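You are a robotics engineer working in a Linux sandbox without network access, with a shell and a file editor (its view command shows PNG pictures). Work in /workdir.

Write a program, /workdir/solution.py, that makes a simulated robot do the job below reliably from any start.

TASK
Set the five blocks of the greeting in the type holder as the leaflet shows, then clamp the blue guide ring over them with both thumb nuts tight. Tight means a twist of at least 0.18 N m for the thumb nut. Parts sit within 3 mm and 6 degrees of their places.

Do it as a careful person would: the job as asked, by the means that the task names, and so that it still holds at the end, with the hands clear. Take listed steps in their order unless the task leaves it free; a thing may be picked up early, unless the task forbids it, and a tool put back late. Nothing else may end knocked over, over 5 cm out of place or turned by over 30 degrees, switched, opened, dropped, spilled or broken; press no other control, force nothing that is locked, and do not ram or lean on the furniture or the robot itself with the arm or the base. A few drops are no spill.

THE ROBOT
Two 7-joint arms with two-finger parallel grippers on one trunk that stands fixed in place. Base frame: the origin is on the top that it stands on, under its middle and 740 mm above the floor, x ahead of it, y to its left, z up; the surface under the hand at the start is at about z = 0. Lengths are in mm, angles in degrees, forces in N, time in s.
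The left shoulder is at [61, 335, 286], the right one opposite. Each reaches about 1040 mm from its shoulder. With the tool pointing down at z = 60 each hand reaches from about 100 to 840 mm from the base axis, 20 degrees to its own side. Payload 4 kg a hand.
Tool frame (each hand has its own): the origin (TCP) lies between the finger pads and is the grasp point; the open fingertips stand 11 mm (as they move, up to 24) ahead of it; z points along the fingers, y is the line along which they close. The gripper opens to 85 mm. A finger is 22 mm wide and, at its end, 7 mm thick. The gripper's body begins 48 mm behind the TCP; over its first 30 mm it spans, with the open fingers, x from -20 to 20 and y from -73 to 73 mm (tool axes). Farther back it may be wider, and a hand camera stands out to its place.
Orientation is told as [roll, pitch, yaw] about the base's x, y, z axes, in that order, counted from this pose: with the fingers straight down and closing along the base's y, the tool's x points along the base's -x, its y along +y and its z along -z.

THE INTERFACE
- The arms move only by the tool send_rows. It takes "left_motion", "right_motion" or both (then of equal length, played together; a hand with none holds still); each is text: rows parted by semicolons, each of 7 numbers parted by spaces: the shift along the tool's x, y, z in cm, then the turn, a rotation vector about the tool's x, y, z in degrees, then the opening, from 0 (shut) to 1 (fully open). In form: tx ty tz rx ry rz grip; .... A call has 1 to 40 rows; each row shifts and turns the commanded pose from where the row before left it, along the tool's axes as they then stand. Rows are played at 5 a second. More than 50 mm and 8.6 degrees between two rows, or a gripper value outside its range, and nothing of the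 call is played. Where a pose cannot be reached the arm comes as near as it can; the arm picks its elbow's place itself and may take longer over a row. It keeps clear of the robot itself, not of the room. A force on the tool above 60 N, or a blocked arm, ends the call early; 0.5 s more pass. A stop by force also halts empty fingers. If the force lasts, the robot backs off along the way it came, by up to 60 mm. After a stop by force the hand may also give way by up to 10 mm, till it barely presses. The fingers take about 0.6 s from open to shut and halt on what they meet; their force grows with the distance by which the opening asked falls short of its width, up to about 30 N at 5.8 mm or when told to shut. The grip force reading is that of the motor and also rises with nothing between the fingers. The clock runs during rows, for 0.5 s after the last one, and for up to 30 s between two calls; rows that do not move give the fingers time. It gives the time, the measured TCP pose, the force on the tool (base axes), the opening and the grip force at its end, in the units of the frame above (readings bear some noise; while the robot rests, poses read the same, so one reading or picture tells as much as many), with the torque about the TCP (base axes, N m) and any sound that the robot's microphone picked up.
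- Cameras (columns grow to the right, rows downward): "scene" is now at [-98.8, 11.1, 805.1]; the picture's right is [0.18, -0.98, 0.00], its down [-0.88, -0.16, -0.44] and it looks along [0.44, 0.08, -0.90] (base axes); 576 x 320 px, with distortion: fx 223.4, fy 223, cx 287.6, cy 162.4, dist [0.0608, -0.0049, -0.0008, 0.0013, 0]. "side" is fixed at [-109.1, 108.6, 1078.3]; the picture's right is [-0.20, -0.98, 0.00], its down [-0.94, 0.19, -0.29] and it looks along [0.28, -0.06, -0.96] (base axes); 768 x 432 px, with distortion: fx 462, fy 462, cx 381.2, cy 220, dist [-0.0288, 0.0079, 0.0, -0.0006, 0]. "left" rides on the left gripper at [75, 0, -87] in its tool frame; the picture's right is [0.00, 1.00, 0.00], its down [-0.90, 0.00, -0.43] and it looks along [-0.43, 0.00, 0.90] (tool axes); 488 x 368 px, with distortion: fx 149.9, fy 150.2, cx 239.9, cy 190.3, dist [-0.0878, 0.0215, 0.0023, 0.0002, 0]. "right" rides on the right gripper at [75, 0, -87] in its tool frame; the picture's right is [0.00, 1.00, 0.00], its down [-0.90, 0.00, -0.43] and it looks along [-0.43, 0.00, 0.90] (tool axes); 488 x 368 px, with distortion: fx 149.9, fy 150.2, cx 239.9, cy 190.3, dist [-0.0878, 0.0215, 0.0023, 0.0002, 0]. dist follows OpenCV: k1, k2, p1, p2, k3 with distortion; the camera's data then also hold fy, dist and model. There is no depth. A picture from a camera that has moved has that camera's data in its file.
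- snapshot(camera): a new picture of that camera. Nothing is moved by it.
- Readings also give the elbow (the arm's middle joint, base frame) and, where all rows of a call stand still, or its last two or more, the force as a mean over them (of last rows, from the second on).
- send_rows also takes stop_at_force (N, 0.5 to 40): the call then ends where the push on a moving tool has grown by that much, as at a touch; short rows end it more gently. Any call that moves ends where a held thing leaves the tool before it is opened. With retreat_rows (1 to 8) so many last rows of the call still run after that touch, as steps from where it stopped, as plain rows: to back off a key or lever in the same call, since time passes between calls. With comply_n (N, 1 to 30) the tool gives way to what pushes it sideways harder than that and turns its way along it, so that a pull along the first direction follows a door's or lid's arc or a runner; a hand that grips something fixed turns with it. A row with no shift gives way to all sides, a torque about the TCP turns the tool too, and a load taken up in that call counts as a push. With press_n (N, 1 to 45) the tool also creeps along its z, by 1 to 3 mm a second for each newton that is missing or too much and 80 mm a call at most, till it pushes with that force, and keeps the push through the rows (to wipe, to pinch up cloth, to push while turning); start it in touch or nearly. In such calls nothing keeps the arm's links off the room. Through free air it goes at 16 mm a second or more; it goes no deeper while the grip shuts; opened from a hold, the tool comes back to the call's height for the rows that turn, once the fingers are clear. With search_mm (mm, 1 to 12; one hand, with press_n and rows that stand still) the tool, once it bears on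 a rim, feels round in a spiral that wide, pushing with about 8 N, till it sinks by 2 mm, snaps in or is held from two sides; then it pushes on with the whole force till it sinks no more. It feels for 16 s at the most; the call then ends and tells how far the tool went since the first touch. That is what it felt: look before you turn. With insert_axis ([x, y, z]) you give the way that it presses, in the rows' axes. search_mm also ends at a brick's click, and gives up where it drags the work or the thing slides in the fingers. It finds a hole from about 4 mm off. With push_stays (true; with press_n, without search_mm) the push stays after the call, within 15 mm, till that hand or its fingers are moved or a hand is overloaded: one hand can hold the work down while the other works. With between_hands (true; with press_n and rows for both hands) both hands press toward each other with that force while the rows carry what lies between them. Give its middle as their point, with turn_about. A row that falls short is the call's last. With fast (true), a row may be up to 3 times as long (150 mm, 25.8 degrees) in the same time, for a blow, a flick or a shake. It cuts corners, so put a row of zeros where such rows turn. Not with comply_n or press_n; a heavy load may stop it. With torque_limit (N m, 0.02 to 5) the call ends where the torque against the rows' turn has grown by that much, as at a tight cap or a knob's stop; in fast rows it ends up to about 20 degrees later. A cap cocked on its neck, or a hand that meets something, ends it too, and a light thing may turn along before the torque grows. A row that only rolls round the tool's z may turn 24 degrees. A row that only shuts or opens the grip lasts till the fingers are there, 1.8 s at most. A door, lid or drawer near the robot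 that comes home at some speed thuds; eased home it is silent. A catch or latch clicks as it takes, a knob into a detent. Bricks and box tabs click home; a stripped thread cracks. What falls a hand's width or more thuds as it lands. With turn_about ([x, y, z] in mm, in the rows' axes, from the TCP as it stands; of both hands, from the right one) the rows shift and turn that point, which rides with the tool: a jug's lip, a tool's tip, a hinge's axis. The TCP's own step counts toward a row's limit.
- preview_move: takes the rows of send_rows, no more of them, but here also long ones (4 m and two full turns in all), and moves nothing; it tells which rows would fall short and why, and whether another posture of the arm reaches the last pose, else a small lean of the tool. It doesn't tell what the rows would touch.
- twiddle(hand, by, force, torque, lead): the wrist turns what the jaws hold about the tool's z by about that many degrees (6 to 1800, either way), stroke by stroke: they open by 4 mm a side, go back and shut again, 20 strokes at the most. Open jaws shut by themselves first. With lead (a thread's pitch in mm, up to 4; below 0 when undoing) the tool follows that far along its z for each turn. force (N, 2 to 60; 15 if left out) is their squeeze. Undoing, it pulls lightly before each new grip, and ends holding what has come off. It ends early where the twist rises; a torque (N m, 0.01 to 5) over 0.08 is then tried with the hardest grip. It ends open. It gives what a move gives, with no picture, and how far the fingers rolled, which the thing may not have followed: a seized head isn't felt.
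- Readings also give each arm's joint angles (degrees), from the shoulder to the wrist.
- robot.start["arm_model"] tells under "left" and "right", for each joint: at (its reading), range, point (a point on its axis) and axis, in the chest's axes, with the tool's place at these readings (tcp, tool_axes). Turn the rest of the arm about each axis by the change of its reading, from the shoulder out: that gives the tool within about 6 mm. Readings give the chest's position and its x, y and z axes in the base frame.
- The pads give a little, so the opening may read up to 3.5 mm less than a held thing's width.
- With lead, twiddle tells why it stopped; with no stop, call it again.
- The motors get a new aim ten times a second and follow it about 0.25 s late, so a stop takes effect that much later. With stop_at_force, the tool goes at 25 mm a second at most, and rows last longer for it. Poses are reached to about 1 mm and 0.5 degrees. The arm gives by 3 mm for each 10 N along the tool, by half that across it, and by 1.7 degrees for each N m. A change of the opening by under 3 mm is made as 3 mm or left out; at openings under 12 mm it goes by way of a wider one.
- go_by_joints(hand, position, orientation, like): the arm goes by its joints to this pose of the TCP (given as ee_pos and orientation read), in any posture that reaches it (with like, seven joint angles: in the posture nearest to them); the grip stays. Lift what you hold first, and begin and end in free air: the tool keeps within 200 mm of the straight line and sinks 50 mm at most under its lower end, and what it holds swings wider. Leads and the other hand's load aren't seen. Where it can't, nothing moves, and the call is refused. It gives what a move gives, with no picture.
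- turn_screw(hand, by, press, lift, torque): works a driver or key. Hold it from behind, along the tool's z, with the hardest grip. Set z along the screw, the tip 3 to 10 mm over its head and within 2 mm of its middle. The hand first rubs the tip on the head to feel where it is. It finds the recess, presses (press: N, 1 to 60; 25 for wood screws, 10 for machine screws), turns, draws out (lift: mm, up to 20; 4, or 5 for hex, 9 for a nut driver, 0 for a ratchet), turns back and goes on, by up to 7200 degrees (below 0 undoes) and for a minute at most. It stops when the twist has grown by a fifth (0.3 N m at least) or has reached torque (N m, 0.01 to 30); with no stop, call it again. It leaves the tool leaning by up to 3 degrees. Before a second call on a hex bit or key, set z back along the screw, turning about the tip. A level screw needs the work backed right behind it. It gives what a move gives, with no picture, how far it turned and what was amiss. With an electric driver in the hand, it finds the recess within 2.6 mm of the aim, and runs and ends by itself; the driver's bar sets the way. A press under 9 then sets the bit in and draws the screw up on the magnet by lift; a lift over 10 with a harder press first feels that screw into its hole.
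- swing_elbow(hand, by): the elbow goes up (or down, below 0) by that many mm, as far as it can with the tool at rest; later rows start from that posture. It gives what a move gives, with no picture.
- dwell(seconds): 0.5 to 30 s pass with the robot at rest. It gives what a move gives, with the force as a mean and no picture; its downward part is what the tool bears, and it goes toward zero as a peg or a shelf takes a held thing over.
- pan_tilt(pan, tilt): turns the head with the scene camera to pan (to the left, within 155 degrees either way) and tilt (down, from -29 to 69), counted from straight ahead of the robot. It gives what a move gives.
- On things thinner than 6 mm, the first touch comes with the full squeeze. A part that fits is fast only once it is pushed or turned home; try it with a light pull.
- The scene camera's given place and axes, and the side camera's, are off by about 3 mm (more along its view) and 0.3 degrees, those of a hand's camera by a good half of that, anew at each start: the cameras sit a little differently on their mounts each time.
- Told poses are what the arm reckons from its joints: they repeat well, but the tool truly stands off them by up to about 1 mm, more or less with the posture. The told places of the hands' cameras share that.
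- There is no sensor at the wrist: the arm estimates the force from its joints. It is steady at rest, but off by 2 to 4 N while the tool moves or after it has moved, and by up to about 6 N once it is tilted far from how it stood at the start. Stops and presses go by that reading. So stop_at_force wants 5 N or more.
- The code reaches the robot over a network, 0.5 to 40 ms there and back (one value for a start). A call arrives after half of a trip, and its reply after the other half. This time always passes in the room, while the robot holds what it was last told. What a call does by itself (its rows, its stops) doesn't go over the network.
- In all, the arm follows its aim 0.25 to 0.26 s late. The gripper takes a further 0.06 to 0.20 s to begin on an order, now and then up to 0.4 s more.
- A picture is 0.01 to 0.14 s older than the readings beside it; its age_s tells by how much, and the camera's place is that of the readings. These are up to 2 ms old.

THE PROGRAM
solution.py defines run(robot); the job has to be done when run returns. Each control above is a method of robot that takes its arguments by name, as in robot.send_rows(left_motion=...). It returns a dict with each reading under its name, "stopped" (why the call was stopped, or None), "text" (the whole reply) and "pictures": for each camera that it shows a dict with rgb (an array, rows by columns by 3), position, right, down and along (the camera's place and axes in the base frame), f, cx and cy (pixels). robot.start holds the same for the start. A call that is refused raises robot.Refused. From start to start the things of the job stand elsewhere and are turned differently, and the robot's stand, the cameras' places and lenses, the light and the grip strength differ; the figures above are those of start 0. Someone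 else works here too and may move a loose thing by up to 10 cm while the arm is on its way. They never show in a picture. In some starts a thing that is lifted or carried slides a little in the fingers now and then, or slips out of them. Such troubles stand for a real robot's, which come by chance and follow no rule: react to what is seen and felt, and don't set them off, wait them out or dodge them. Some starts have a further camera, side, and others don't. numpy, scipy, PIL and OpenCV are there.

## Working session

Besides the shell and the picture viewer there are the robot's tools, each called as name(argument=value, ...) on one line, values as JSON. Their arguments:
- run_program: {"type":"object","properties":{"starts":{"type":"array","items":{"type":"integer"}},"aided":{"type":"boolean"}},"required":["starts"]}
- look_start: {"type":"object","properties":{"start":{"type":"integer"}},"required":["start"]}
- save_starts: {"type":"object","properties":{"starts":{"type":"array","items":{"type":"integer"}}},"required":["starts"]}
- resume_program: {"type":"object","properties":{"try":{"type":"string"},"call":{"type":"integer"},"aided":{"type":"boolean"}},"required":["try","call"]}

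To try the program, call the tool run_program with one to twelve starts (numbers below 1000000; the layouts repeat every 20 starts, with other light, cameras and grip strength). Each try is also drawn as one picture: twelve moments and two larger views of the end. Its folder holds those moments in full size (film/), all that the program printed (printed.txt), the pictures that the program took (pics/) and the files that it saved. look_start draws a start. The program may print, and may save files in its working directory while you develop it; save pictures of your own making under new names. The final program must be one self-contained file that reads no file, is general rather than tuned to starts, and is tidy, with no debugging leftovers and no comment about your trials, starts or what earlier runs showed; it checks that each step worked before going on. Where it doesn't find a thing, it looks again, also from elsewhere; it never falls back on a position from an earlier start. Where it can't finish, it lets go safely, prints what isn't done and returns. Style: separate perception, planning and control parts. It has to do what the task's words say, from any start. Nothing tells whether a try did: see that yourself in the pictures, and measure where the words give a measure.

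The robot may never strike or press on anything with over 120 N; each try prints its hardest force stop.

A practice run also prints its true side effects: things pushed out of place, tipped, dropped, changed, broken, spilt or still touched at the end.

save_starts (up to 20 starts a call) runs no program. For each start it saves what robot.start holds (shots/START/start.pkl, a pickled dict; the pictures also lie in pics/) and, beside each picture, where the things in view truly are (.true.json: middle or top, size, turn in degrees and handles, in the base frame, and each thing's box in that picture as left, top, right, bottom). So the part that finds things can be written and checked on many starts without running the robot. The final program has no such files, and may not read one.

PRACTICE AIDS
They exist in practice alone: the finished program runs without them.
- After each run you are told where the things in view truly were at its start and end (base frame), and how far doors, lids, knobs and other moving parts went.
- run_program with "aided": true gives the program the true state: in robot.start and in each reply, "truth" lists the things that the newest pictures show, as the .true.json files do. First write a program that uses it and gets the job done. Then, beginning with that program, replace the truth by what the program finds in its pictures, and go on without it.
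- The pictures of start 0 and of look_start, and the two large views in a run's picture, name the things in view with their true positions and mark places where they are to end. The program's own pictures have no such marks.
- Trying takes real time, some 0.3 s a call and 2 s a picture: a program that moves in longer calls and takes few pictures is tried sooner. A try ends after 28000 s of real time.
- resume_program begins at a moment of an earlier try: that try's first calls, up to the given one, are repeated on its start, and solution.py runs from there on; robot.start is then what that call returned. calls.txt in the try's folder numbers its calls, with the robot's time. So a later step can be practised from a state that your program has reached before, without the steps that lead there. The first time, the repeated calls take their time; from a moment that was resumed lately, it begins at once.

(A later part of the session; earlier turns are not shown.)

```bash
cd /workdir; awk 'NR>6000' runs/022_start21/printed.txt | grep -n "^   \[13[0-5]" | grep -v "sits\|ink" | cut -c1-190 | head -70; ls runs/022_start21/v13[0-5]*; cat src/c_block.py | sed -n 1,300p | grep -v '^ *"' | cut -c1-200
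```

```text
631:   [1300] elbow [114. 111. 641.] [162.  121.8 637.1] [ -65.1   33.6   15.2  114.9  -15.7   33.  -102. ]
632:   [1301] view [155. -54.  66.]
633:   [1301] hint unknown [205. 611.  12.] 2 1.36 False
634:   [1306] view [175. 628.  64.]
635:   [1309] view [213. 604.  65.]
636:   [1312] elbow [148. 502. 660.] [206.1 474.  653. ] [ 43.   28.8 -26.7 128.6  28.   27.7 -29.1]
637:   [1313] view [210. 621.  64.]
638:   [1316] elbow [141. 500. 662.] [186.9 477.8 658.8] [ 47.5  27.3 -22.5 130.9  24.1  25.4  85.3]
639:   [1317] view [195. 612.  64.]
640:   [1317] stray heart 25265 flat 1.111 [162.38 638.48   6.5 ] yaw -92.78 tilt 90.00 free 1.120 [163.62 635.86   9.11] yaw 80.20 tilt 95.04
641:   [1317] stray purity 0.99
646:   [1317] stray day 25265 flat 1.131 [160.4  635.92   6.52] yaw -100.87 tilt 90.00 free 1.138 [161.08 635.32   8.52] yaw 78.59 tilt 94.34
647:   [1317] stray purity 0.99
650:   [1317] found day [160.4  635.92   7.  ] yaw -100.87 tilt 90.00 False True
651:   [1317] stray heart 23138 flat 1.013 [180.05 595.74   6.51] yaw 104.34 tilt 90.00 free 1.012 [179.19 595.37   6.89] yaw -73.25 tilt 90.17
652:   [1317] stray purity 0.91
657:   [1317] found heart [180.05 595.74   7.  ] yaw -75.66 tilt 90.00 False True
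658:   [1317] hint day [160. 636.   7.] 0 0.0 True
659:   [1320] view [193. 625.  64.]
660:   [1323] view [151. 636.  64.]
661:   [1326] view [164. 647.  65.]
662:   [1329] elbow [124. 507. 662.] [ 70.  527.9 657.1] [ 85.5  28.4  19.8 129.1 -22.2  25.1 -88.6]
663:   [1330] view [170. 629.  64.]
664:   [1330] stray heart 46493 flat 1.131 [135.3  681.97   8.49] yaw -2.84 tilt 90.00 free 1.158 [142.03 663.68  13.43] yaw 142.54 tilt 100.57
665:   [1330] stray purity 1.00
670:   [1330] stray day 46493 flat 1.168 [135.55 676.72   8.49] yaw 89.65 tilt 90.00 free 1.189 [138.99 666.87  14.58] yaw -37.12 tilt 79.10
671:   [1330] stray purity 1.00
674:   [1330] found day [135.55 676.72   7.  ] yaw -90.35 tilt 90.00 False True
675:   [1330] stray heart 44649 flat 1.128 [139.6  622.21   8.5 ] yaw 17.74 tilt 90.00 free 1.156 [142.62 623.96  13.64] yaw -40.14 tilt 67.49
676:   [1330] stray purity 1.00
681:   [1330] found heart [142.62 623.96  13.64] yaw 139.86 tilt 112.51 False True
682:   [1330] hint day [136. 677.   7.] 0 0.0 True
683:   [1333] view [103. 685.  64.]
684:   [1336] view [145. 671.  65.]
685:   [1339] view [138. 688.  65.]
686:   [1342] elbow [ 98. 531. 654.] [148.1 522.1 649.9] [ 63.7  29.9 -21.2 124.2  22.2  29.   88.1]
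687:   [1343] view [126. 675.  65.]
688:   [1343] stray heart 39426 flat 1.103 [209.54 677.98   6.53] yaw -125.38 tilt 90.00 free 1.108 [168.41 635.     8.59] yaw -152.20 tilt 90.09
689:   [1343] stray purity 1.00
694:   [1343] stray day 39426 flat 1.134 [209.54 677.89   6.5 ] yaw 55.09 tilt 90.00 free 1.131 [210.17 678.89   6.63] yaw -125.83 tilt 89.74
695:   [1343] stray purity 1.00
698:   [1343] found day [209.54 677.89   7.  ] yaw 55.09 tilt 90.00 False True
699:   [1343] stray heart 37705 flat 1.092 [167.06 634.46   6.5 ] yaw 126.44 tilt 90.00 free 1.109 [168.92 635.54   8.51] yaw 118.95 tilt 77.99
700:   [1343] stray purity 1.00
705:   [1343] found heart [167.06 634.46   7.  ] yaw 36.44 tilt 90.00 False True
706:   [1343] hint heart [167. 634.   7.] 0 0.0 True
707:   [1346] view [200. 623.  64.]
708:   [1349] view [157. 633.  65.]
709:   [1352] view [171. 644.  65.]
710:   [1355] elbow [127. 507. 662.] [ 69.9 531.  655.9] [ 85.6  28.8  21.4 128.7 -23.5  25.6 -87.2]
711:   [1356] view [176. 628.  65.]
712:   [1356] stray heart 44900 flat 1.128 [140.14 680.59   8.5 ] yaw 176.99 tilt 90.00 free 1.157 [147.18 663.31  13.56] yaw 141.01 tilt 101.12
713:   [1356] stray purity 1.00
718:   [1356] stray day 44900 flat 1.166 [140.34 676.39   8.49] yaw -90.79 tilt 90.00 free 1.192 [145.74 620.54  13.45] yaw -124.12 tilt 76.51
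719:   [1356] stray purity 1.00
722:   [1356] found day [145.74 620.54  13.45] yaw 55.88 tilt 103.49 False True
723:   [1356] stray heart 43058 flat 1.128 [140.21 680.4    8.49] yaw -92.54 tilt 90.00 free 1.157 [148.07 663.42  13.47] yaw -123.60 tilt 112.65
724:   [1356] stray purity 1.00
729:   [1356] found heart [148.07 663.42  13.47] yaw -37.95 tilt 100.31 False True
730:   [1356] hint holder [411. 167.   0.] 0 0.0 False
731:   [1359] elbow [272. 253. 641.] [290.  301.  636.9] [ -8.6  33.6  15.6 115.8 -16.5  32.7 -79.2]
runs/022_start21/v1301.pkl
runs/022_start21/v1306.pkl
runs/022_start21/v1309.pkl
runs/022_start21/v131.pkl
runs/022_start21/v1313.pkl
runs/022_start21/v1317.pkl
runs/022_start21/v1320.pkl
runs/022_start21/v1323.pkl
runs/022_start21/v1326.pkl
runs/022_start21/v1330.pkl
runs/022_start21/v1333.pkl
runs/022_start21/v1336.pkl
runs/022_start21/v1339.pkl
runs/022_start21/v134.pkl
runs/022_start21/v1343.pkl
runs/022_start21/v1346.pkl
runs/022_start21/v1349.pkl
runs/022_start21/v1352.pkl
runs/022_start21/v1356.pkl
# ======================================================================================
# Perception: blocks and nuts, by drawing the part and comparing the drawing with the picture
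# ======================================================================================

GLYPH_STEP = 0.5
GLYPH_SHADES = " .+#"
GLYPHS = {
|              |
|    .......   |
|  .+##++++#+  |
| .+###+...#+. |
| .###+.   ..  |
| .####.       |
| .####++..    |
| .####++##+.  |
| .####..+###+ |
| .###+  .####.|
| .####   +###.|
| +####. .+###.|
|.+####+++###+ |
|.+++++.+++++. |
|                                                     .... |
|                                                    +###+ |
|                                                   .####. |
|                                                   .####  |
|                                                   .####  |
|                                                   .####  |
|    ....      ...         .      ......       ......####  |
|  .+###++.  .+##.  ..++++++.  +####+###.    .+###+++####  |
| +###++###. .+##.   .+####+  +####. .+#+.  .+###++++####  |
|.###+  +###. .+#.   .+###+   +###.   .++.  .###+.  .####  |
|+###.  ####+  +#+. .+####.  .####.        .+###+.  .+###  |
|+###+.+####+  .+#+..+###+   .####+....   ..+###+....####  |
|.+##++######.  .++++####.   .#####++++++...+###+...+####  |
|......+#####.   ++++###+    .+###+++####+..+###+...+####. |
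|       ####+.   .######.    .+###...+####..+###+...+####  |
|      .####+    .+####+      ####. .+####...###+.  .###+  |
|      +###+      .####.     .####+..+####. .####. .+####  |
|.+++++###+       .###+      .####+++####+..+####+..+####+ |
|.++++++++         .#+       .+++++++++++.  ++++++...+++#+.|
|   .               .                ...        ..         |
|                                                          |
|                                                          |
|                                                          |
|                                                          |
|    ..+++.       ..++...    |
|   .+#####++.   .+######+   |
|  .#########+  +#########+  |
|  ###########+++##########. |
| +########################+ |
| +#########################.|
| +#########################.|
| +#########################.|
| .########################+ |
|  +#######################. |
|   +#####################+  |
|   .####################+   |
|     +#################+    |
|      +###############+     |
|       +############+.      |
|        .##########+        |
|         .+#######+         |
|           +#####.          |
|            +###.           |
|             +#+            |
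|             .+.            |
|                            |
|                                              |
|                               ......         |
|                              .+###++.        |
|                              .+####.         |
|                               +###+          |
|                               +###+          |
|                               +###+          |
| ....   ......     ........    +####+....     |
|.++++. .++##++.  .+#######+.  .+####+++##+.   |
|.+##+. .+####++..+####+.+##+. .+###+..+####.  |
| .+++.  +####+..+####+   .+.   +###+   .####. |
|  +++. .+###+.  +####.         +###+    +###+ |
|  .+#+..####+   .####++...    .+###+    +###+ |
|  .+##+####+.   .#####+##++.  .+###+.   +###+ |
|   .+######+    .####+.+####. .+###+.   +###+ |
|   .+#####+.    +####.  +###+..+###+.  .+###+ |
|    .+####+.    .####.  +####..+###+.  .+###. |
|    .+####.     +####+..+####..+####.  +###+. |
|     .+##+.    .+#####+#####++++####+++###+.  |
|      +##+     .++++++++##++..++###++###++.   |
|      .+#.                     ..........     |
|      .+#+                                    |
|       .++. ...                               |
|        +++++++                               |
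|        .++###+                               |
|         ..+..                                |
|                                                                        |
|                 ....                                              ...  |
|                +###+.                                            ++#++.|
|               .+###+.                                           .+####.|
|                +###.                                             +###+ |
|                +###.                                             +###+ |
|               .+###.                                             +###+ |
| ...   ......  .+###.       ..      ...     .         ......      +###+ |
|.+#+. .++####+..+###.   .+#+##++   .+#+.   .+####+. .+######+..  .+###+ |
|.##+.  .#####+..+###.  .+###++##+. .+#+.   .#####+..+###++####+. .+###+ |
| .#+   .####+. .+###.  +###. .###+  .#+.   .####+  +###+..+###+. .+###+ |
|  ++.  +####.. .+###. .####. .####.  +#+   +####. .+###+..+####. .+###+.|
|  ++. .+###+.. .+###. .####+.+####+  .#+  .####+  .####+..+####+..+###+ |
|  .++..####... .+###. .+####+#####.  .++. +###+.  .####+..+####+..+###+ |
|   ++++###+... .+###.  ...++.+####.   .+++####.   .####+..+####+..+###+ |
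|   .+#####.    .+###.         ####.    +#####+     +###+  .####+..+###+ |
|    +####+.    .+###.        .####.    .#####.     +###+  .####.  +###+ |
|    .####.     .+###+        +###+      +###+      .###+..+###+   +###+.|
|     +##+.    .+#####. ...+++###+       .###.       +###++###+.  .#####.|
|     .#+.     .+####+....+++##+.         +#+         .++++++.    .+++++.|
|     .++.      ..        ....                                           |
|      ++.   ..                                                          |
|      .++.  ++                                                          |
|       .++.+#+.                                                         |
|        +####+.                                                         |
|         ++++.                                                          |
}

PIXEL_BLUR = 0.75
FACES = [(axis, sign) for axis in range(3) for sign in (1, -1)]


def glyph(name, blur):
    rows = GLYPHS[name].strip("\n").split("\n")
    ink = np.array([[GLYPH_SHADES.index(c) for c in row.strip("|")] for row in rows], np.float32) / 3
    face = np.array([BLOCK_WIDTH, BLOCK_LENGTH[name]]) / GLYPH_STEP
    margins = [(int(m), int(m)) for m in (face - ink.shape) / 2 + 2]
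    return ndimage.gaussian_filter(np.pad(ink, margins), blur / GLYPH_STEP)


def shade_steps(place, count):
    return np.maximum(1 - np.abs((np.clip(place, -1, 1) + 1) / 2 * (count - 1) - np.arange(count)[:, None]), 0)


class Patch:
    On a mixed ground, what lies just outside the part's outline is taken to go on behind it."""

    def __init__(self, view, kind, pose, mixed=False, border=4):
        self.view, self.kind = view, kind
        outline = view.project(pose(corners(kind)))
        size = np.array(view.rgb.shape[1::-1]) - 1
        low = np.clip(np.floor(outline.min(0)) - border, 0, size).astype(int)
        high = np.clip(np.ceil(outline.max(0)) + border, 0, size).astype(int)
        pixels = np.mgrid[low[0]:high[0] + 1, low[1]:high[1] + 1].reshape(2, -1).T
        sides = ConvexHull(outline).equations
        outside = (pixels @ sides[:, :2].T + sides[:, 2]).max(1)
        pixels, outside = pixels[outside < border], outside[outside < border]
        self.usable = (outside < 0).sum() > 40 and (outside > 2.2).sum() > 10
        if not self.usable:
            return
        self.rays = view.rays(pixels)
        self.flat = (self.rays @ view.camera.R)[:, :2] * view.focal[0]
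        colour = view.rgb[pixels[:, 1], pixels[:, 0]]
        ground = np.flatnonzero(outside > 2.2)
        blank = np.median(colour[ground], 0) + 1.0
        self.values = colour @ np.linalg.qr(np.c_[blank, [1.0, 0.0, 0.0], [0.0, 1.0, 0.0]])[0][:, 1:]
        self.behind = self.values[ground[cKDTree(pixels[ground]).query(pixels)[1]]] * mixed
        self.strength = np.sqrt((self.values[outside < 0] ** 2).mean())
        self.pixel_size = (pose.p - view.camera.p) @ view.camera.R[:, 2] / view.focal[0]
        if kind in BLOCK_LENGTH:
            self.ink = glyph(kind, 0.6 * PIXEL_BLUR * self.pixel_size)

    def flatten(self, points):
        q = (points - self.view.camera.p) @ self.view.camera.R
        return q[:, :2] / q[:, 2:] * self.view.focal[0]

    def cover(self, outline):
        q = self.flatten(outline)
        sides = np.roll(q, -1, 0) - q
        inward = sides[:, ::-1] * [-1, 1] / (np.linalg.norm(sides, axis=1, keepdims=True) + 1e-9)
        inward *= np.sign(inward[0] @ (q.mean(0) - q[0]))
        inside = (self.flat @ inward.T - (q * inward).sum(1)) / PIXEL_BLUR
        if len(q) > 4:
            return ndtr(inside.min(1))
        inside = ndtr(inside)
        return np.maximum(inside[:, 0] + inside[:, 2] - 1, 0) * np.maximum(inside[:, 1] + inside[:, 3] - 1, 0)

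    def draw_block(self, pose):
        half = half_size(self.kind)
        eye, rays = pose.inverse()(self.view.camera.p), self.rays @ pose.R
        faces, marks = [], []
        for axis, sign in FACES:
            if sign * eye[axis] <= half[axis]:
                continue
            face = np.insert(np.array([(-1.0, -1.0), (1.0, -1.0), (1.0, 1.0), (-1.0, 1.0)]), axis, sign, 1)
            cover = self.cover(pose(face * half))
            towards = np.minimum(sign * rays[:, axis], -1e-3) * sign
            spot = eye + rays * ((sign * half[axis] - eye[axis]) / towards)[:, None]
            along, printed = (2 if axis == 0 else 0), (axis, sign) == (2, 1)
            faces += list(cover * shade_steps(spot[:, along] / half[along], 3 if printed else 2))
            if printed:
                middle = (np.array(self.ink.shape) - 1) / 2
                at = [middle[0] - spot[:, 1] / GLYPH_STEP, middle[1] + spot[:, 0] / GLYPH_STEP]
                marks.append(cover * ndimage.map_coordinates(self.ink, at, order=1))
        return faces, marks

    def draw_nut(self, pose):
        eye = pose.inverse()(self.view.camera.p)
        up, down = UP * NUT_HEIGHT / 2, UP * (NUT_HEIGHT / 2 - NUT_HEAD)
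        rim = np.array([heading(bearing(eye) + a) for a in np.arange(-90, 270, 10)])
        reach = np.degrees(np.arccos(min(NUT_RADIUS / max(np.hypot(*eye[:2]), 1e-6), 1.0)))
        near = np.array([heading(bearing(eye) + a) for a in np.linspace(-1, 1, 15) * max(reach, 1.0)])
        far = np.array([heading(bearing(eye) + 180 + a) for a in np.linspace(-1, 1, 23) * (180 - max(reach, 2.0))])
        top = self.cover(pose(NUT_RADIUS * rim + up))
        whole = self.cover(pose(np.vstack([NUT_RADIUS * near + down, NUT_RADIUS * far + up]))) if reach > 3 else top
        middle, *ends = self.flatten(pose(np.array([up, up + NUT_RADIUS * rim[0], up + NUT_RADIUS * rim[9]])))
        across, along = np.linalg.lstsq(np.transpose(ends - middle), (self.flat - middle).T, rcond=None)[0]
        faces = [*(top * shade_steps(along, 2)), *(np.maximum(whole - top, 0) * shade_steps(across, 4))]
        return faces, [top * np.clip(across, -1, 1), self.cover(pose(NUT_BORE * rim[::2] + up))]

    def residuals(self, pose):
        faces, marks = self.draw_nut(pose) if self.kind == "nut" else self.draw_block(pose)
        layers = np.array(faces + marks).T
        values = self.values - self.behind * (1 - np.sum(faces, 0))[:, None]
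        colours = np.linalg.solve(layers.T @ layers + 1e-2 * np.eye(layers.shape[1]), layers.T @ values)
        return values - layers @ colours

    def misfit(self, pose):
        return float(np.sqrt((self.residuals(pose) ** 2).mean()) / max(self.strength, 1.0))


def fit_standing(view, kind, pose, mixed=(False, True)):
    start, freedom = pose, np.array([30.0, 30.0, 0.02, 0.01, 0.01, 0.01 if kind == "nut" else 30.0])
    for ground in mixed:
        patch = Patch(view, kind, pose, ground)
        if not patch.usable:
            return pose, 1.0
        scatter = 0.12 * patch.strength + 2.0
        pose = pose.nudged(solve(lambda x: (patch.residuals(pose.nudged(x)).ravel() / scatter,
                                            start.step_to(pose.nudged(x)) / freedom), 6))
    return pose, patch.misfit(pose)


def inkiness(colour):
    red, green, blue = np.moveaxis(colour, -1, 0)
    return np.maximum((red - green - 0.36 * (red - blue)) / (red + green + 20), -0.05)


def find_mark(view, kind, pose, reach):
    face = pose @ Pose(UP * half_size(kind)[2])
    blur = 0.8 * np.linalg.norm(face.p - view.camera.p) / view.focal[0]
    if kind == "nut":
        mark = ndtr((NUT_BORE - GLYPH_STEP * np.hypot(*np.mgrid[-12:13, -12:13])) / blur)
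    else:
        mark = glyph(kind, blur)[4:-4, 4:-4]
    ys, xs = (spaced(GLYPH_STEP * size / 2 + reach, GLYPH_STEP) for size in mark.shape)
    colour = view.sample(view.project(face(np.stack([*np.meshgrid(xs, -ys), np.zeros((len(ys), len(xs)))], -1))))
    shown = -np.log(colour[..., :2].sum(-1) + 30) if kind == "nut" else inkiness(colour)
    likeness = cv2.matchTemplate(shown.astype(np.float32), mark.astype(np.float32), cv2.TM_CCOEFF_NORMED)
    likeness = cv2.resize(likeness, None, fx=5, fy=5, interpolation=cv2.INTER_CUBIC)
    row, column = np.unravel_index(likeness.argmax(), likeness.shape) - (np.array(likeness.shape) - 1) / 2
    return float(likeness.max()), np.array([column, -row, 0.0]) * GLYPH_STEP / 5


def glyph_guesses(view, centre, radius):
    line = np.arange(-int(radius + 24), int(radius + 24) + 1.0)
    square = np.stack([*np.meshgrid(line, -line), np.zeros((len(line), len(line)))], -1)
    pixels = view.project(centre + square)
    red, green, _ = np.moveaxis(view.sample(pixels), -1, 0)
    redness = np.maximum((red - green) / (red + green + 20), 0.05).astype(np.float32)
    redness += np.random.default_rng(0).normal(0, 0.01, redness.shape).astype(np.float32)
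    blur = 0.8 * np.linalg.norm(centre - view.camera.p) / view.focal[0]
    inks = {name: cv2.resize(glyph(name, blur), None, fx=GLYPH_STEP, fy=GLYPH_STEP, interpolation=cv2.INTER_AREA) for name in GLYPHS}
    best, middle = {}, (len(line) - 1) / 2
    for yaw in np.arange(0.0, 180.0, 7.5):
        turned = cv2.warpAffine(redness, cv2.getRotationMatrix2D((middle, middle), -yaw, 1.0), redness.shape, borderMode=cv2.BORDER_REFLECT)
        for name, ink in inks.items():
            for flip in (0, 2):
                likeness = cv2.matchTemplate(turned, np.rot90(ink, flip).copy(), cv2.TM_CCOEFF_NORMED)
                rows, columns = np.indices(likeness.shape) + (np.array(ink.shape)[:, None, None] - 1) / 2 - middle
                at = np.unravel_index(np.argmax(likeness - (np.hypot(rows, columns) > radius)), likeness.shape)
                if likeness[at] > best.get(name, (0.0,))[0]:
                    place = centre + turn(UP * yaw) @ [columns[at], -rows[at], -BLOCK_HEIGHT / 2]
                    best[name] = (float(likeness[at]), name, Pose.level(place, yaw + 90 * flip))
    return sorted(best.values(), key=lambda guess: -guess[0])
```

```bash
cd /workdir && ls && wc -l src/* && cat build.sh && cat src/a_base.py src/b_view.py
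```

```text
__pycache__
backup
build.sh
dev
pics
runs
shots
solution.py
src
start0
   215 src/a_base.py
   345 src/b_view.py
   300 src/c_block.py
   151 src/d_scene.py
   194 src/d_stray.py
   367 src/e_world.py
   237 src/f_plan.py
   312 src/g_grasp.py
   196 src/m_arm.py
   185 src/n_cell.py
   311 src/o_skills.py
   209 src/z_job.py
  3022 total
#!/bin/bash
# usage: build.sh            the final file
#        build.sh dev [exp]  with logging, and an experiment's run() at the end
if [ "$1" = dev ]; then shift; cat src/[a-z]_*.py dev/dbg.py "$@" > solution.py; else cat src/[a-z]_*.py | grep -v '#dbg$' > solution.py; fi
cat src/[a-z]_*.py dev/dbg.py > dev/sol.py
python3 -m py_compile solution.py
"""Set a greeting in a type holder, lay the guide ring over it and screw down both thumb nuts.

The file has four parts: what is known of the things and the robot, perception, planning and
control. Lengths are in mm, angles in degrees, forces in N; places are in the base frame.
"""
import copy
import itertools
import re
from collections import Counter
from dataclasses import dataclass, replace
from functools import cached_property, lru_cache, partial

import cv2
import numpy as np
from scipy import ndimage
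from scipy.spatial import ConvexHull, cKDTree
from scipy.spatial.transform import Rotation
from scipy.special import ndtr

# ======================================================================================
# The things and the robot
# ======================================================================================

PLATE = (156.0, 92.0)           # the holder's plate; its long side is the holder's x
PLATE_TOP = 15.0
POCKET, POCKET_FLOOR = (54.9, 42.9), 6.0
POCKET_PLAY = 0.45              # between the set type and each wall of the pocket
STUD_X, STUD_TOP = 60.0, 44.0
COLLAR_RADIUS, COLLAR_TOP = 12.0, 25.0

BLOCK_WIDTH, BLOCK_HEIGHT = 14.0, 23.0
BLOCK_LENGTH = {"a": 18.0, "have": 36.0, "heart": 23.0, "day": 31.0, "lovely": 54.0}
SLOTS = {"a": (-18.0, 14.0), "have": (9.0, 14.0), "heart": (-15.5, -14.0), "day": (11.5, -14.0), "lovely": (0.0, 0.0)}    # in the leaflet's order

RING_OUTER, RING_INNER, RING_THICK = 45.0, 35.0, 6.0
TAB_END, TAB_WIDTH, HOLE_RADIUS = 74.0, 28.0, 3.2
REST_TOP = 12.0
REST_BARS = [(np.array([x, 0.0, 6.0]), np.array(half)) for x, half in ((26, (4.0, 50.0, 6.0)), (-26, (4.0, 50.0, 6.0)), (0, (26.0, 7.0, 6.0)))]

NUT_RADIUS, NUT_HEIGHT, NUT_HEAD, NUT_NECK, NUT_BORE = 12.9, 15.0, 8.5, 7.0, 3.25
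THREAD_PITCH = 1.0

SMALL = (*BLOCK_LENGTH, "nut")
PARTS = (*SLOTS, "ring", "nut", "nut")

ARM_AXIS = {"left": np.array([60.0, 330.0]), "right": np.array([60.0, -330.0])}
SHOULDER_Z, WRIST_TO_TCP = 286.0, 309.5
FULL_OPENING = 85.0
CAMERA_AT = np.array([75.0, 0.0, -87.0])
TOOL_DOWN = np.diag([-1.0, 1.0, -1.0])
UP = np.array([0.0, 0.0, 1.0])
CORNER_SIGNS = np.array(list(itertools.product((-1.0, 1.0), repeat=3)))


def wrap(angle, period=360.0):
    return (angle + period / 2) % period - period / 2


def heading(angle):
    return np.array([np.cos(np.radians(angle)), np.sin(np.radians(angle)), 0.0])


def bearing(vector):
    return float(np.degrees(np.arctan2(vector[1], vector[0])))


def turn(vector):
    """Rotation matrix of a rotation vector."""
    return cv2.Rodrigues(np.radians(np.asarray(vector, float)))[0]


def turn_vector(matrix):
    return Rotation.from_matrix(matrix).as_rotvec(degrees=True)


def apart(a, b):
    """Distance of two points as seen from above."""
    return float(np.hypot(a[0] - b[0], a[1] - b[1]))


def spaced(half, step):
    """The middles of equal pieces, each about a step long, from -half to half."""
    count = max(1, round(2 * half / step))
    return (np.arange(count) + 0.5) * 2 * half / count - half


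class Pose:
    """A rigid placement: origin p, and axes as the columns of R."""

    def __init__(self, p=(0.0, 0.0, 0.0), R=None):
        self.p = np.array(p, float)
        self.R = np.eye(3) if R is None else np.array(R, float)

    @staticmethod
    def level(p, yaw):
        return Pose(p, turn(UP * yaw))

    @staticmethod
    def tool(p, yaw, lean=(0.0, 0.0, 0.0)):
        """A tool that points down, then leans by a level rotation vector."""
        return Pose(p, turn(lean) @ turn(UP * yaw) @ TOOL_DOWN)

    def __matmul__(self, other):
        return Pose(self.p + self.R @ other.p, self.R @ other.R)

    def __call__(self, points):
        return np.asarray(points, float) @ self.R.T + self.p

    def inverse(self):
        return Pose(-self.R.T @ self.p, self.R.T)

    def shifted(self, by):
        return Pose(self.p + by, self.R)

    def nudged(self, step):
        """Shifted by step[:3] and turned about the own origin by step[3:], in the parent's axes."""
        return Pose(self.p + step[:3], turn(step[3:]) @ self.R)

    def step_to(self, other):
        return np.r_[other.p - self.p, turn_vector(other.R @ self.R.T)]

    @property
    def yaw(self):
        return bearing(self.R[:, 0])

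    @property
    def tilt(self):
        return float(np.degrees(np.arccos(np.clip(self.R[2, 2], -1, 1))))

    def yaw_and_lean(self):
        """The arguments that Pose.tool makes this orientation from."""
        axis = np.cross(-UP, self.R[:, 2])
        size = np.linalg.norm(axis)
        lean = axis / max(size, 1e-9) * np.degrees(np.arctan2(size, -self.R[2, 2]))
        return bearing((turn(-lean) @ self.R @ TOOL_DOWN)[:, 0]), lean


def slide(a, b):
    """How far two poses differ; a degree counts as half a millimetre."""
    return np.linalg.norm(a.step_to(b) / [1, 1, 1, 2, 2, 2])


SEATS = {kind: Pose((*slot, POCKET_FLOOR + BLOCK_HEIGHT / 2)) for kind, slot in SLOTS.items()}       # in the holder's frame
SEATS["ring"] = Pose(UP * (COLLAR_TOP + RING_THICK))


def half_size(kind):
    """Half the extent of a block or nut. Their origins are in their middles; a block's x is its length, its z the printed face."""
    if kind == "nut":
        return np.array([NUT_RADIUS, NUT_RADIUS, NUT_HEIGHT / 2])
    return np.array([BLOCK_LENGTH[kind], BLOCK_WIDTH, BLOCK_HEIGHT]) / 2


def corners(kind):
    """Points whose hull is the outline of a block or nut."""
    if kind == "nut":
        return np.array([heading(a) + UP * s for a in range(0, 360, 20) for s in (1, -1)]) * half_size(kind)
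    return CORNER_SIGNS * half_size(kind)


def hulls(kind):
    """Point sets whose hulls cover a block, a nut or the ring. The ring's origin is in its upper face."""
    if kind != "ring":
        return [corners(kind)]
    disc = [RING_OUTER * heading(a) - UP * z for a in range(0, 360, 20) for z in (0, RING_THICK)]
    return [np.array(disc), (CORNER_SIGNS - UP) * [TAB_END, TAB_WIDTH / 2, RING_THICK / 2]]


class Solid:
    """A box, or with rounding an upright cylinder; a hollow in it; and the margin that is kept from it."""

    def __init__(self, pose, half, rounding=0.0, margin=0.0, hollow=None):
        self.pose, self.half, self.rounding, self.margin, self.hollow = pose, np.array(half, float), rounding, margin, hollow

    @staticmethod
    def rod(a, b, radius, margin=2.5):
        a, b = np.array(a, float), np.array(b, float)
        along = Rotation.align_vectors([b - a], [UP])[0].as_matrix()
        return Solid(Pose((a + b) / 2, along), (0, 0, np.linalg.norm(b - a) / 2), radius, margin)

    def distance(self, points):
        x, y, z = np.moveaxis(np.abs((points - self.pose.p) @ self.pose.R) - self.half, -1, 0)
        flat = np.hypot(np.maximum(x, 0), np.maximum(y, 0)) + np.minimum(np.maximum(x, y), 0) - self.rounding
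        distance = np.hypot(np.maximum(flat, 0), np.maximum(z, 0)) + np.minimum(np.maximum(flat, z), 0)
        if self.hollow:
            distance = np.maximum(distance, -self.hollow.distance(points))
        return distance - self.margin


def thing_solids(thing, margin=0.0):
    pose = thing.pose
    if thing.kind in BLOCK_LENGTH:
        return [Solid(pose, half_size(thing.kind), 0.0, margin)]
    if thing.kind == "nut":
        return [Solid(pose, (0, 0, NUT_HEIGHT / 2), NUT_RADIUS, margin)]
    if thing.kind == "ring":
        middle = pose @ Pose(-UP * RING_THICK / 2)
        bore = Solid(middle, (0, 0, 100), RING_INNER)
        return [Solid(middle, (0, 0, RING_THICK / 2), RING_OUTER, margin, bore),
                Solid(middle, (TAB_END, TAB_WIDTH / 2, RING_THICK / 2), 0.0, margin, bore)]
    if thing.kind == "rest":
        return [Solid(pose @ Pose(centre), half, 0.0, margin) for centre, half in REST_BARS]
    if thing.kind == "holder":
        pocket = Solid(pose @ Pose(UP * (POCKET_FLOOR + 100)), (POCKET[0] / 2, POCKET[1] / 2, 100))
        plate = Solid(pose @ Pose(UP * PLATE_TOP / 2), (PLATE[0] / 2, PLATE[1] / 2, PLATE_TOP / 2), 0.0, 0.4 * margin, pocket)
        return [plate] + [Solid(pose @ Pose((x, 0, top / 2)), (0, 0, top / 2), radius, margin)
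                          for x in (STUD_X, -STUD_X) for radius, top in ((COLLAR_RADIUS, COLLAR_TOP), (3.0, STUD_TOP))]
    return [Solid(Pose((*pose.p[:2], 12.0)), (0, 0, 12.0), 0.8 * thing.radius, margin)]


def finger_reach(opening):
    """How far the fingertips stand ahead of the TCP."""
    return -32.6 + np.sqrt(57.0 ** 2 - (opening / 2 - 5.8) ** 2)


# ======================================================================================
# Perception: pictures, and fitting the edges of a known shape to them
# ======================================================================================

TABLE_COLOUR = np.array([72.0, 100.0, 107.0], np.float32)


def balanced(rgb):
    """The picture with its colours scaled so that the table has its usual colour."""
    smooth = cv2.GaussianBlur(rgb, (0, 0), 2.0)[::3, ::3].reshape(-1, 3)
    red, green, blue = smooth.T
    table = smooth[(green - red > 0.085 * (green + red + 20)) & (blue < 1.35 * green) & (blue > 0.8 * green)]
    return rgb * (TABLE_COLOUR / np.median(table, 0)) if len(table) > 200 else rgb


class View:
    """A picture with its camera. For a hand's camera it also holds the tool's pose."""

    def __init__(self, picture, tool=None, opening=None):
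        self.rgb = balanced(np.asarray(picture["rgb"], np.float32))
        self.told = Pose(picture["position"], np.array([picture[k] for k in ("right", "down", "along")]).T)
        self.camera = self.told
        self.focal = np.array([picture["f"], picture.get("fy", picture["f"])], float)
        self.middle = np.array([picture["cx"], picture["cy"]], float)
        self.dist = np.array(picture.get("dist", np.zeros(5)), float)
        self.tool, self.opening = tool, opening
        self.blind = np.zeros(self.rgb.shape[:2], np.uint8)

    @cached_property
    def masks(self):
        red, green, blue = np.moveaxis(cv2.GaussianBlur(self.rgb, (0, 0), 0.8), -1, 0)
        greenish = green - red > 0.065 * (green + red + 20)
        deep_blue = (blue > 1.28 * green + 3) & (blue > 1.5 * red + 8)
        warm = red - blue > 0.05 * (red + blue + 20)
        grey = ~greenish & ~deep_blue & ~warm
        masks = {"table": greenish & (blue < 1.26 * green) & (blue > red), "blue": deep_blue, "warm": warm,
                 "brass": (red - blue > 0.36 * (red + blue + 20)) & (green > 0.62 * red),
                 "paper": grey & (green > 105), "dark": grey & (green < 115),
                 "print": ndimage.binary_dilation(warm | deep_blue, iterations=2)}
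        return {name: mask.astype(np.float32) for name, mask in masks.items()}

    def mask_at(self, name, points):
        """How much of a colour the picture shows at these points; none outside the picture."""
        pixels = self.project(points)
        shown = ndimage.map_coordinates(self.masks[name], [pixels[..., 1], pixels[..., 0]], order=1)
        return shown * self.within(pixels, 0)

    def remount(self, mount):
        """Apply a correction of the camera's place on the hand (shift and turn in the tool's axes)."""
        self.camera = self.told.nudged(np.r_[self.tool.R @ mount[:3], self.tool.R @ mount[3:]])
        return self

    def project(self, points):
        q = (np.asarray(points, float) - self.camera.p) @ self.camera.R
        depth = np.maximum(q[..., 2], 1e-3)
        x, y = q[..., 0] / depth, q[..., 1] / depth
        k1, k2, p1, p2, k3 = self.dist
        r = np.minimum(x * x + y * y, 6.0)
        gain = 1 + r * (k1 + r * (k2 + r * k3))
        bent = [x * gain + 2 * p1 * x * y + p2 * (r + 2 * x * x), y * gain + p1 * (r + 2 * y * y) + 2 * p2 * x * y]
        return np.stack(bent, -1) * self.focal + self.middle

    def rays(self, pixels):
        pixels = np.asarray(pixels, float)
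        flat = ((pixels - self.middle) / self.focal).reshape(-1, 1, 2)
        xy = cv2.undistortPointsIter(flat, np.eye(3), self.dist, None, None, (cv2.TERM_CRITERIA_COUNT, 20, 0))
        xy = xy.reshape(pixels.shape)
        return np.concatenate([xy, np.ones_like(xy[..., :1])], -1) @ self.camera.R.T

    def on_level(self, pixels, z):
        rays = self.rays(pixels)
        return self.camera.p + rays * ((z - self.camera.p[2]) / np.minimum(rays[..., 2:], -1e-6))

    def sample(self, pixels):
        pixels = np.asarray(pixels, np.float32)
        return cv2.remap(self.rgb, pixels[..., 0], pixels[..., 1], cv2.INTER_CUBIC, borderMode=cv2.BORDER_REPLICATE)

    def within(self, pixels, border=2):
        size = np.array(self.rgb.shape[1::-1]) - 1
        return np.all((pixels >= border) & (pixels <= size - border), -1)

    def shadow(self, hulls):
        """The pixels that the convex hulls of some point sets cover."""
        mask = np.zeros_like(self.blind)
        for points in hulls:
            if np.all((points - self.camera.p) @ self.camera.R[:, 2] > 10):
                cv2.fillConvexPoly(mask, cv2.convexHull(np.round(self.project(points)).astype(np.int32)), 1)
        return mask

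    def hide(self, hulls):
        """Mark what a held thing keeps the camera from seeing."""
        self.blind = cv2.dilate(self.shadow(hulls), np.ones((7, 7), np.uint8))

    def blinded(self, blind):
        """The same picture with other pixels ruled out."""
        view = copy.copy(self)
        view.blind = np.broadcast_to(blind, self.blind.shape).astype(np.uint8)
        return view

    def sees(self, points, margin=2.0):
        """Which points lie in the picture and are not hidden by the camera's own gripper or its load."""
        points = np.asarray(points, float)
        pixels = self.project(points)
        seen = self.within(pixels) & (ndimage.map_coordinates(self.blind, [pixels[..., 1], pixels[..., 0]], order=0) == 0)
        if self.tool is not None:
            seen &= ~self.behind_gripper(points, margin)
        return seen

    def behind_gripper(self, points, margin):
        to_tool = self.tool.inverse()
        eye, local = to_tool(self.camera.p), to_tool(points)
        hidden = np.zeros(local.shape[:-1], bool)
        for low, high in gripper_boxes(self.opening):
            hidden |= crosses_box(eye, local, low - margin, high + margin)
        return hidden


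def gripper_boxes(opening):
    """Boxes in the tool's frame that hold the fingers, their links and the gripper's body."""
    half, tip = opening / 2, finger_reach(opening)
    boxes = [([-38, -45, -150], [38, 45, -72]), ([-20, -40, -72], [20, 40, -46])]
    for low, high in (([-11, half, tip - 38], [11, half + 7.5, tip]),
                      ([-14, half + 1, tip - 52], [14, half + 30, tip - 36]),
                      ([-20, min(half, 12), -80], [20, max(half + 31, 52), tip - 48])):
        boxes += [(low, high), ([low[0], -high[1], low[2]], [high[0], -low[1], high[2]])]
    return [(np.array(low, float), np.array(high, float)) for low, high in boxes]


def crosses_box(eye, points, low, high):
    """Whether the lines from the eye to the points pass through an axis-parallel box."""
    way = points - eye
    way = np.where(np.abs(way) < 1e-9, 1e-9, way)
    a, b = (low - eye) / way, (high - eye) / way
    enter, leave = np.minimum(a, b).max(-1), np.maximum(a, b).min(-1)
    return (enter < leave) & (enter < 1) & (leave > 0)


@dataclass
class Edges:
    """Points on a shape's level edges with their outward normals, and the mix of red, green and
    blue that is higher inside the edge than outside."""
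    points: np.ndarray
    normals: np.ndarray
    mix: np.ndarray

    @staticmethod
    def line(a, b, normal, mix, spacing=3.0):
        count = max(2, int(np.linalg.norm(np.subtract(b, a)) / spacing) + 1)
        return Edges(np.linspace(a, b, count), np.tile(np.array(normal, float), (count, 1)), np.tile(mix, (count, 1)))

    @staticmethod
    def circle(centre, radius, mix, spacing=2.5):
        """A negative radius makes a hole."""
        count = max(12, int(2 * np.pi * abs(radius) / spacing))
        out = np.array([heading(a) for a in np.arange(count) * 360.0 / count])
        return Edges(centre + abs(radius) * out, np.sign(radius) * out, np.tile(mix, (count, 1)))

    @staticmethod
    def rectangle(length, width, z, mix, corner, spacing=3.0):
        a, b = length / 2, width / 2
        sides = []
        for s in (1, -1):
            sides.append(Edges.line((corner - a, s * b, z), (a - corner, s * b, z), (0, s, 0), mix, spacing))
            sides.append(Edges.line((s * a, corner - b, z), (s * a, b - corner, z), (s, 0, 0), mix, spacing))
        return Edges.join(sides)

    @staticmethod
    def join(parts):
        return Edges(*(np.vstack([getattr(e, k) for e in parts]) for k in ("points", "normals", "mix")))

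    def only(self, keep):
        return Edges(self.points[keep], self.normals[keep], self.mix[keep])

    def facing(self, eye):
        """Tangent of the angle at which the eye looks onto the wall under each edge point."""
        sight = eye - self.points
        return (sight * self.normals).sum(1) / np.maximum(sight[:, 2], 1.0)


@dataclass
class EdgeHits:
    """Where the points of a shape's edges were found in a view."""
    view: View
    points: np.ndarray
    pixels: np.ndarray
    normals: np.ndarray
    weights: np.ndarray
    sought: int

    def misses(self, pose):
        return ((self.view.project(pose(self.points)) - self.pixels) * self.normals).sum(1)


def find_edges(view, shape, pose, reach):
    """Search up to `reach` pixels across each visible edge point for the strongest fitting step."""
    edges = shape(pose.inverse()(view.camera.p))
    edges = edges.only(view.sees(pose(edges.points)))
    if len(edges.points) == 0:
        return EdgeHits(view, edges.points, np.zeros((0, 2)), np.zeros((0, 2)), np.zeros(0), 0)
    at = view.project(pose(edges.points))
    along = view.project(pose(edges.points + 0.1 * np.cross(UP, edges.normals))) - at
    along /= np.linalg.norm(along, axis=1, keepdims=True) + 1e-12
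    across = along[:, ::-1] * [1, -1]
    outward = view.project(pose(edges.points + 0.1 * edges.normals)) - at
    across *= np.sign((across * outward).sum(1, keepdims=True))
    step, pad = 0.25, 8
    offsets = np.arange(-round(reach / step) - pad, round(reach / step) + pad + 1) * step
    line = at[:, None] + across[:, None] * offsets[:, None]
    colour = np.mean([view.sample(line + k * along[:, None]) for k in (-1, 0, 1)], 0)
    profile = np.einsum("nkc,nc->nk", colour, edges.mix)
    fall = -ndimage.gaussian_filter1d(profile, 0.55 / step, axis=1, order=1)[:, pad:-pad] / step
    offsets = offsets[pad:-pad]
    peak = np.argmax(fall * (1 - 0.4 * (offsets / reach) ** 2), 1)
    rows = np.arange(len(peak))
    for _ in range(3):
        peak = np.clip(peak, 1, len(offsets) - 2)
        before, here, after = (fall[rows, peak + k] for k in (-1, 0, 1))
        peak = peak + (after > here) - (before > here)
    peak = np.clip(peak, 1, len(offsets) - 2)
    before, here, after = (fall[rows, peak + k] for k in (-1, 0, 1))
    good = (here >= before) & (here >= after) & (here > 2.5)
    offset = offsets[peak] + step * 0.5 * (after - before) / np.maximum(2 * here - before - after, 1e-6)
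    pixels = at + across * offset[:, None]
    return EdgeHits(view, edges.points[good], pixels[good], across[good], np.minimum(here[good] / 8, 1), len(at))


def solve(residuals, size, steps=4):
    """Robust Gauss-Newton from zero. `residuals` gives (data, prior) in units of their scatter."""
    x = np.zeros(size)
    for _ in range(steps):
        data, prior = residuals(x)
        now = np.r_[data, prior]
        slopes = np.array([np.r_[residuals(x + 0.01 * e)] - now for e in np.eye(size)]).T / 0.01
        weight = np.r_[1 / np.sqrt(1 + (data / 1.5) ** 2), np.ones(len(prior))]
        x = x - np.linalg.lstsq(slopes * weight[:, None], now * weight, rcond=None)[0]
    return x


ON_TABLE = np.array([30.0, 30.0, 0.3, 0.05, 0.05, 30.0])     # how freely a fit may shift and turn a thing
EDGE_SCATTER = 0.3                                            # pixels


@dataclass
class Fit:
    pose: Pose
    share: float        # of the visible edge points, those that lie where the pose puts them
    count: int
    spread: float       # of those points across their main direction, in mm

    @property
    def is_sure(self):
        return self.share > 0.6 and self.count > 50 and self.spread > 20


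def fit_edges(views, shape, pose, freedom=ON_TABLE, reaches=(6, 3, 1.5, 1.5)):
    start = pose
    for reach in reaches:
        hits = [find_edges(view, shape, pose, reach) for view in views]
        scatter = max(EDGE_SCATTER, reach / 5)

        def residuals(x):
            moved = pose.nudged(x)
            return np.concatenate([h.misses(moved) * h.weights for h in hits]) / scatter, start.step_to(moved) / freedom

        pose = pose.nudged(solve(residuals, 6))
    close = np.vstack([h.points[np.abs(h.misses(pose)) < 0.7] for h in hits])
    spread = np.sqrt(max(np.linalg.eigvalsh(np.cov(close[:, :2].T))[0], 0.0)) if len(close) > 3 else 0.0
    return Fit(pose, len(close) / max(1, sum(h.sought for h in hits)), len(close), spread)


def fit_mount(views, shape, pose):
    """Find how the camera really sits on the hand, from views of one thing with the hand turned differently."""
    mount, start = np.zeros(6), pose
    mount_freedom = np.array([2.0, 2.0, 2.0, 0.15, 0.15, 0.05])
    for reach in (6, 3, 1.5, 1.5):
        hits = [find_edges(view.remount(mount), shape, pose, reach) for view in views]
        scatter = max(EDGE_SCATTER, reach / 5)

        def residuals(x):
            moved = pose.nudged(x[:6])
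            for view in views:
                view.remount(mount + x[6:])
            return (np.concatenate([h.misses(moved) * h.weights for h in hits]) / scatter,
                    np.r_[start.step_to(moved) / ON_TABLE, (mount + x[6:]) / mount_freedom])

        x = solve(residuals, 12)
        pose, mount = pose.nudged(x[:6]), mount + x[6:]
    for view in views:
        view.remount(mount)
    return mount, fit_edges(views, shape, pose, reaches=(1.5,))


NOT_TEAL = np.array([1.0, -0.8, -0.2])
BRIGHT = np.array([0.34, 0.33, 0.33])
BLUE = np.array([-0.3, -0.7, 1.0])
PAPER = np.array([1.0, -0.4, 0.0])
PLATE_POINTS = np.array([(x, y, PLATE_TOP) for x in (-65, -35, 0, 35, 65) for y in (-33, 33)], float)
RING_POINTS = np.array([(RING_OUTER + RING_INNER) / 2 * heading(a) for a in range(0, 360, 30)])
TAB_POINTS = np.array([(s * x, y, 0) for s in (1, -1) for x in (50, 56, 62, 68) for y in (-11, -7, 7, 11)], float)


def holder_shape(eye, ringed=False):
    """The plate's outline as it stands against the table, and the collars unless the ring hides them."""
    top, foot = (Edges.rectangle(*PLATE, z, NOT_TEAL, 9.0) for z in (PLATE_TOP, 0.0))
    rim = Edges.join([top.only(top.facing(eye) < 0.02), foot.only(foot.facing(eye) > (0.1 if ringed else np.inf))])

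    def sight_at(z):
        return rim.points + (eye - rim.points) * ((z - rim.points[:, 2]) / (eye[2] - rim.points[:, 2]))[:, None]

    hidden = np.zeros(len(rim.points), bool)
    for z in (COLLAR_TOP, COLLAR_TOP + RING_THICK, STUD_TOP) if ringed else (COLLAR_TOP,):
        x, y, _ = np.abs(sight_at(z)).T
        hidden |= np.hypot(x - STUD_X, y) < COLLAR_RADIUS + 3.5
        if ringed and z < STUD_TOP:
            hidden |= (np.hypot(x, y) < RING_OUTER + 3) | ((x < TAB_END + 3) & (y < TAB_WIDTH / 2 + 3))
    collars = [Edges.circle(np.array([x, 0.0, COLLAR_TOP]), COLLAR_RADIUS, BRIGHT, 2.0) for x in (STUD_X, -STUD_X)]
    return Edges.join([rim.only(~hidden)] + ([] if ringed else collars))


def ring_shape(eye):
    """The ring's origin is in its upper face."""
    outer = Edges.circle(np.zeros(3), RING_OUTER, BLUE)
    parts = [outer.only(np.abs(outer.points[:, 1]) > TAB_WIDTH / 2 + 3), Edges.circle(np.zeros(3), -RING_INNER, BLUE)]
    for s in (1, -1):
        parts.append(Edges.line((s * TAB_END, -8, 0), (s * TAB_END, 8, 0), (s, 0, 0), BLUE, 2.0))
        for y in (TAB_WIDTH / 2, -TAB_WIDTH / 2):
            parts.append(Edges.line((s * 47, y, 0), (s * 68, y, 0), (0, np.sign(y), 0), BLUE, 2.0))
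    edges = Edges.join(parts)
    holes = [Edges.circle(np.array([s * STUD_X, 0.0, 0.0]), -HOLE_RADIUS, BLUE, 1.3) for s in (1, -1)]
    return Edges.join([edges.only(edges.facing(eye) < 0.02)] + holes)


def fit_ring(views, guess, freedom):
    """The ring's pose, or None. Its circles fit however it is turned, so the turn is taken from the tabs."""
    def tabs_shown(pose):
        return np.concatenate([view.mask_at("blue", pose(TAB_POINTS))[view.sees(pose(TAB_POINTS))] for view in views])

    pose = fit_edges(views, ring_shape, guess, freedom, (10, 6, 3)).pose
    turned = [pose @ Pose.level((0, 0, 0), yaw) for yaw in sorted(range(-90, 90, 3), key=abs)]
    fit = fit_edges(views, ring_shape, max(turned, key=lambda p: np.sum(tabs_shown(p) - 0.5)), freedom)
    tabs = tabs_shown(fit.pose)
    note("ring fit", ps(fit.pose), round(fit.share, 2), fit.count, round(fit.spread), len(tabs), tabs.sum().round(1))  #dbg
    return fit.pose if fit.is_sure and fit.share > 0.72 and len(tabs) > 7 and tabs.mean() > 0.8 else None
```

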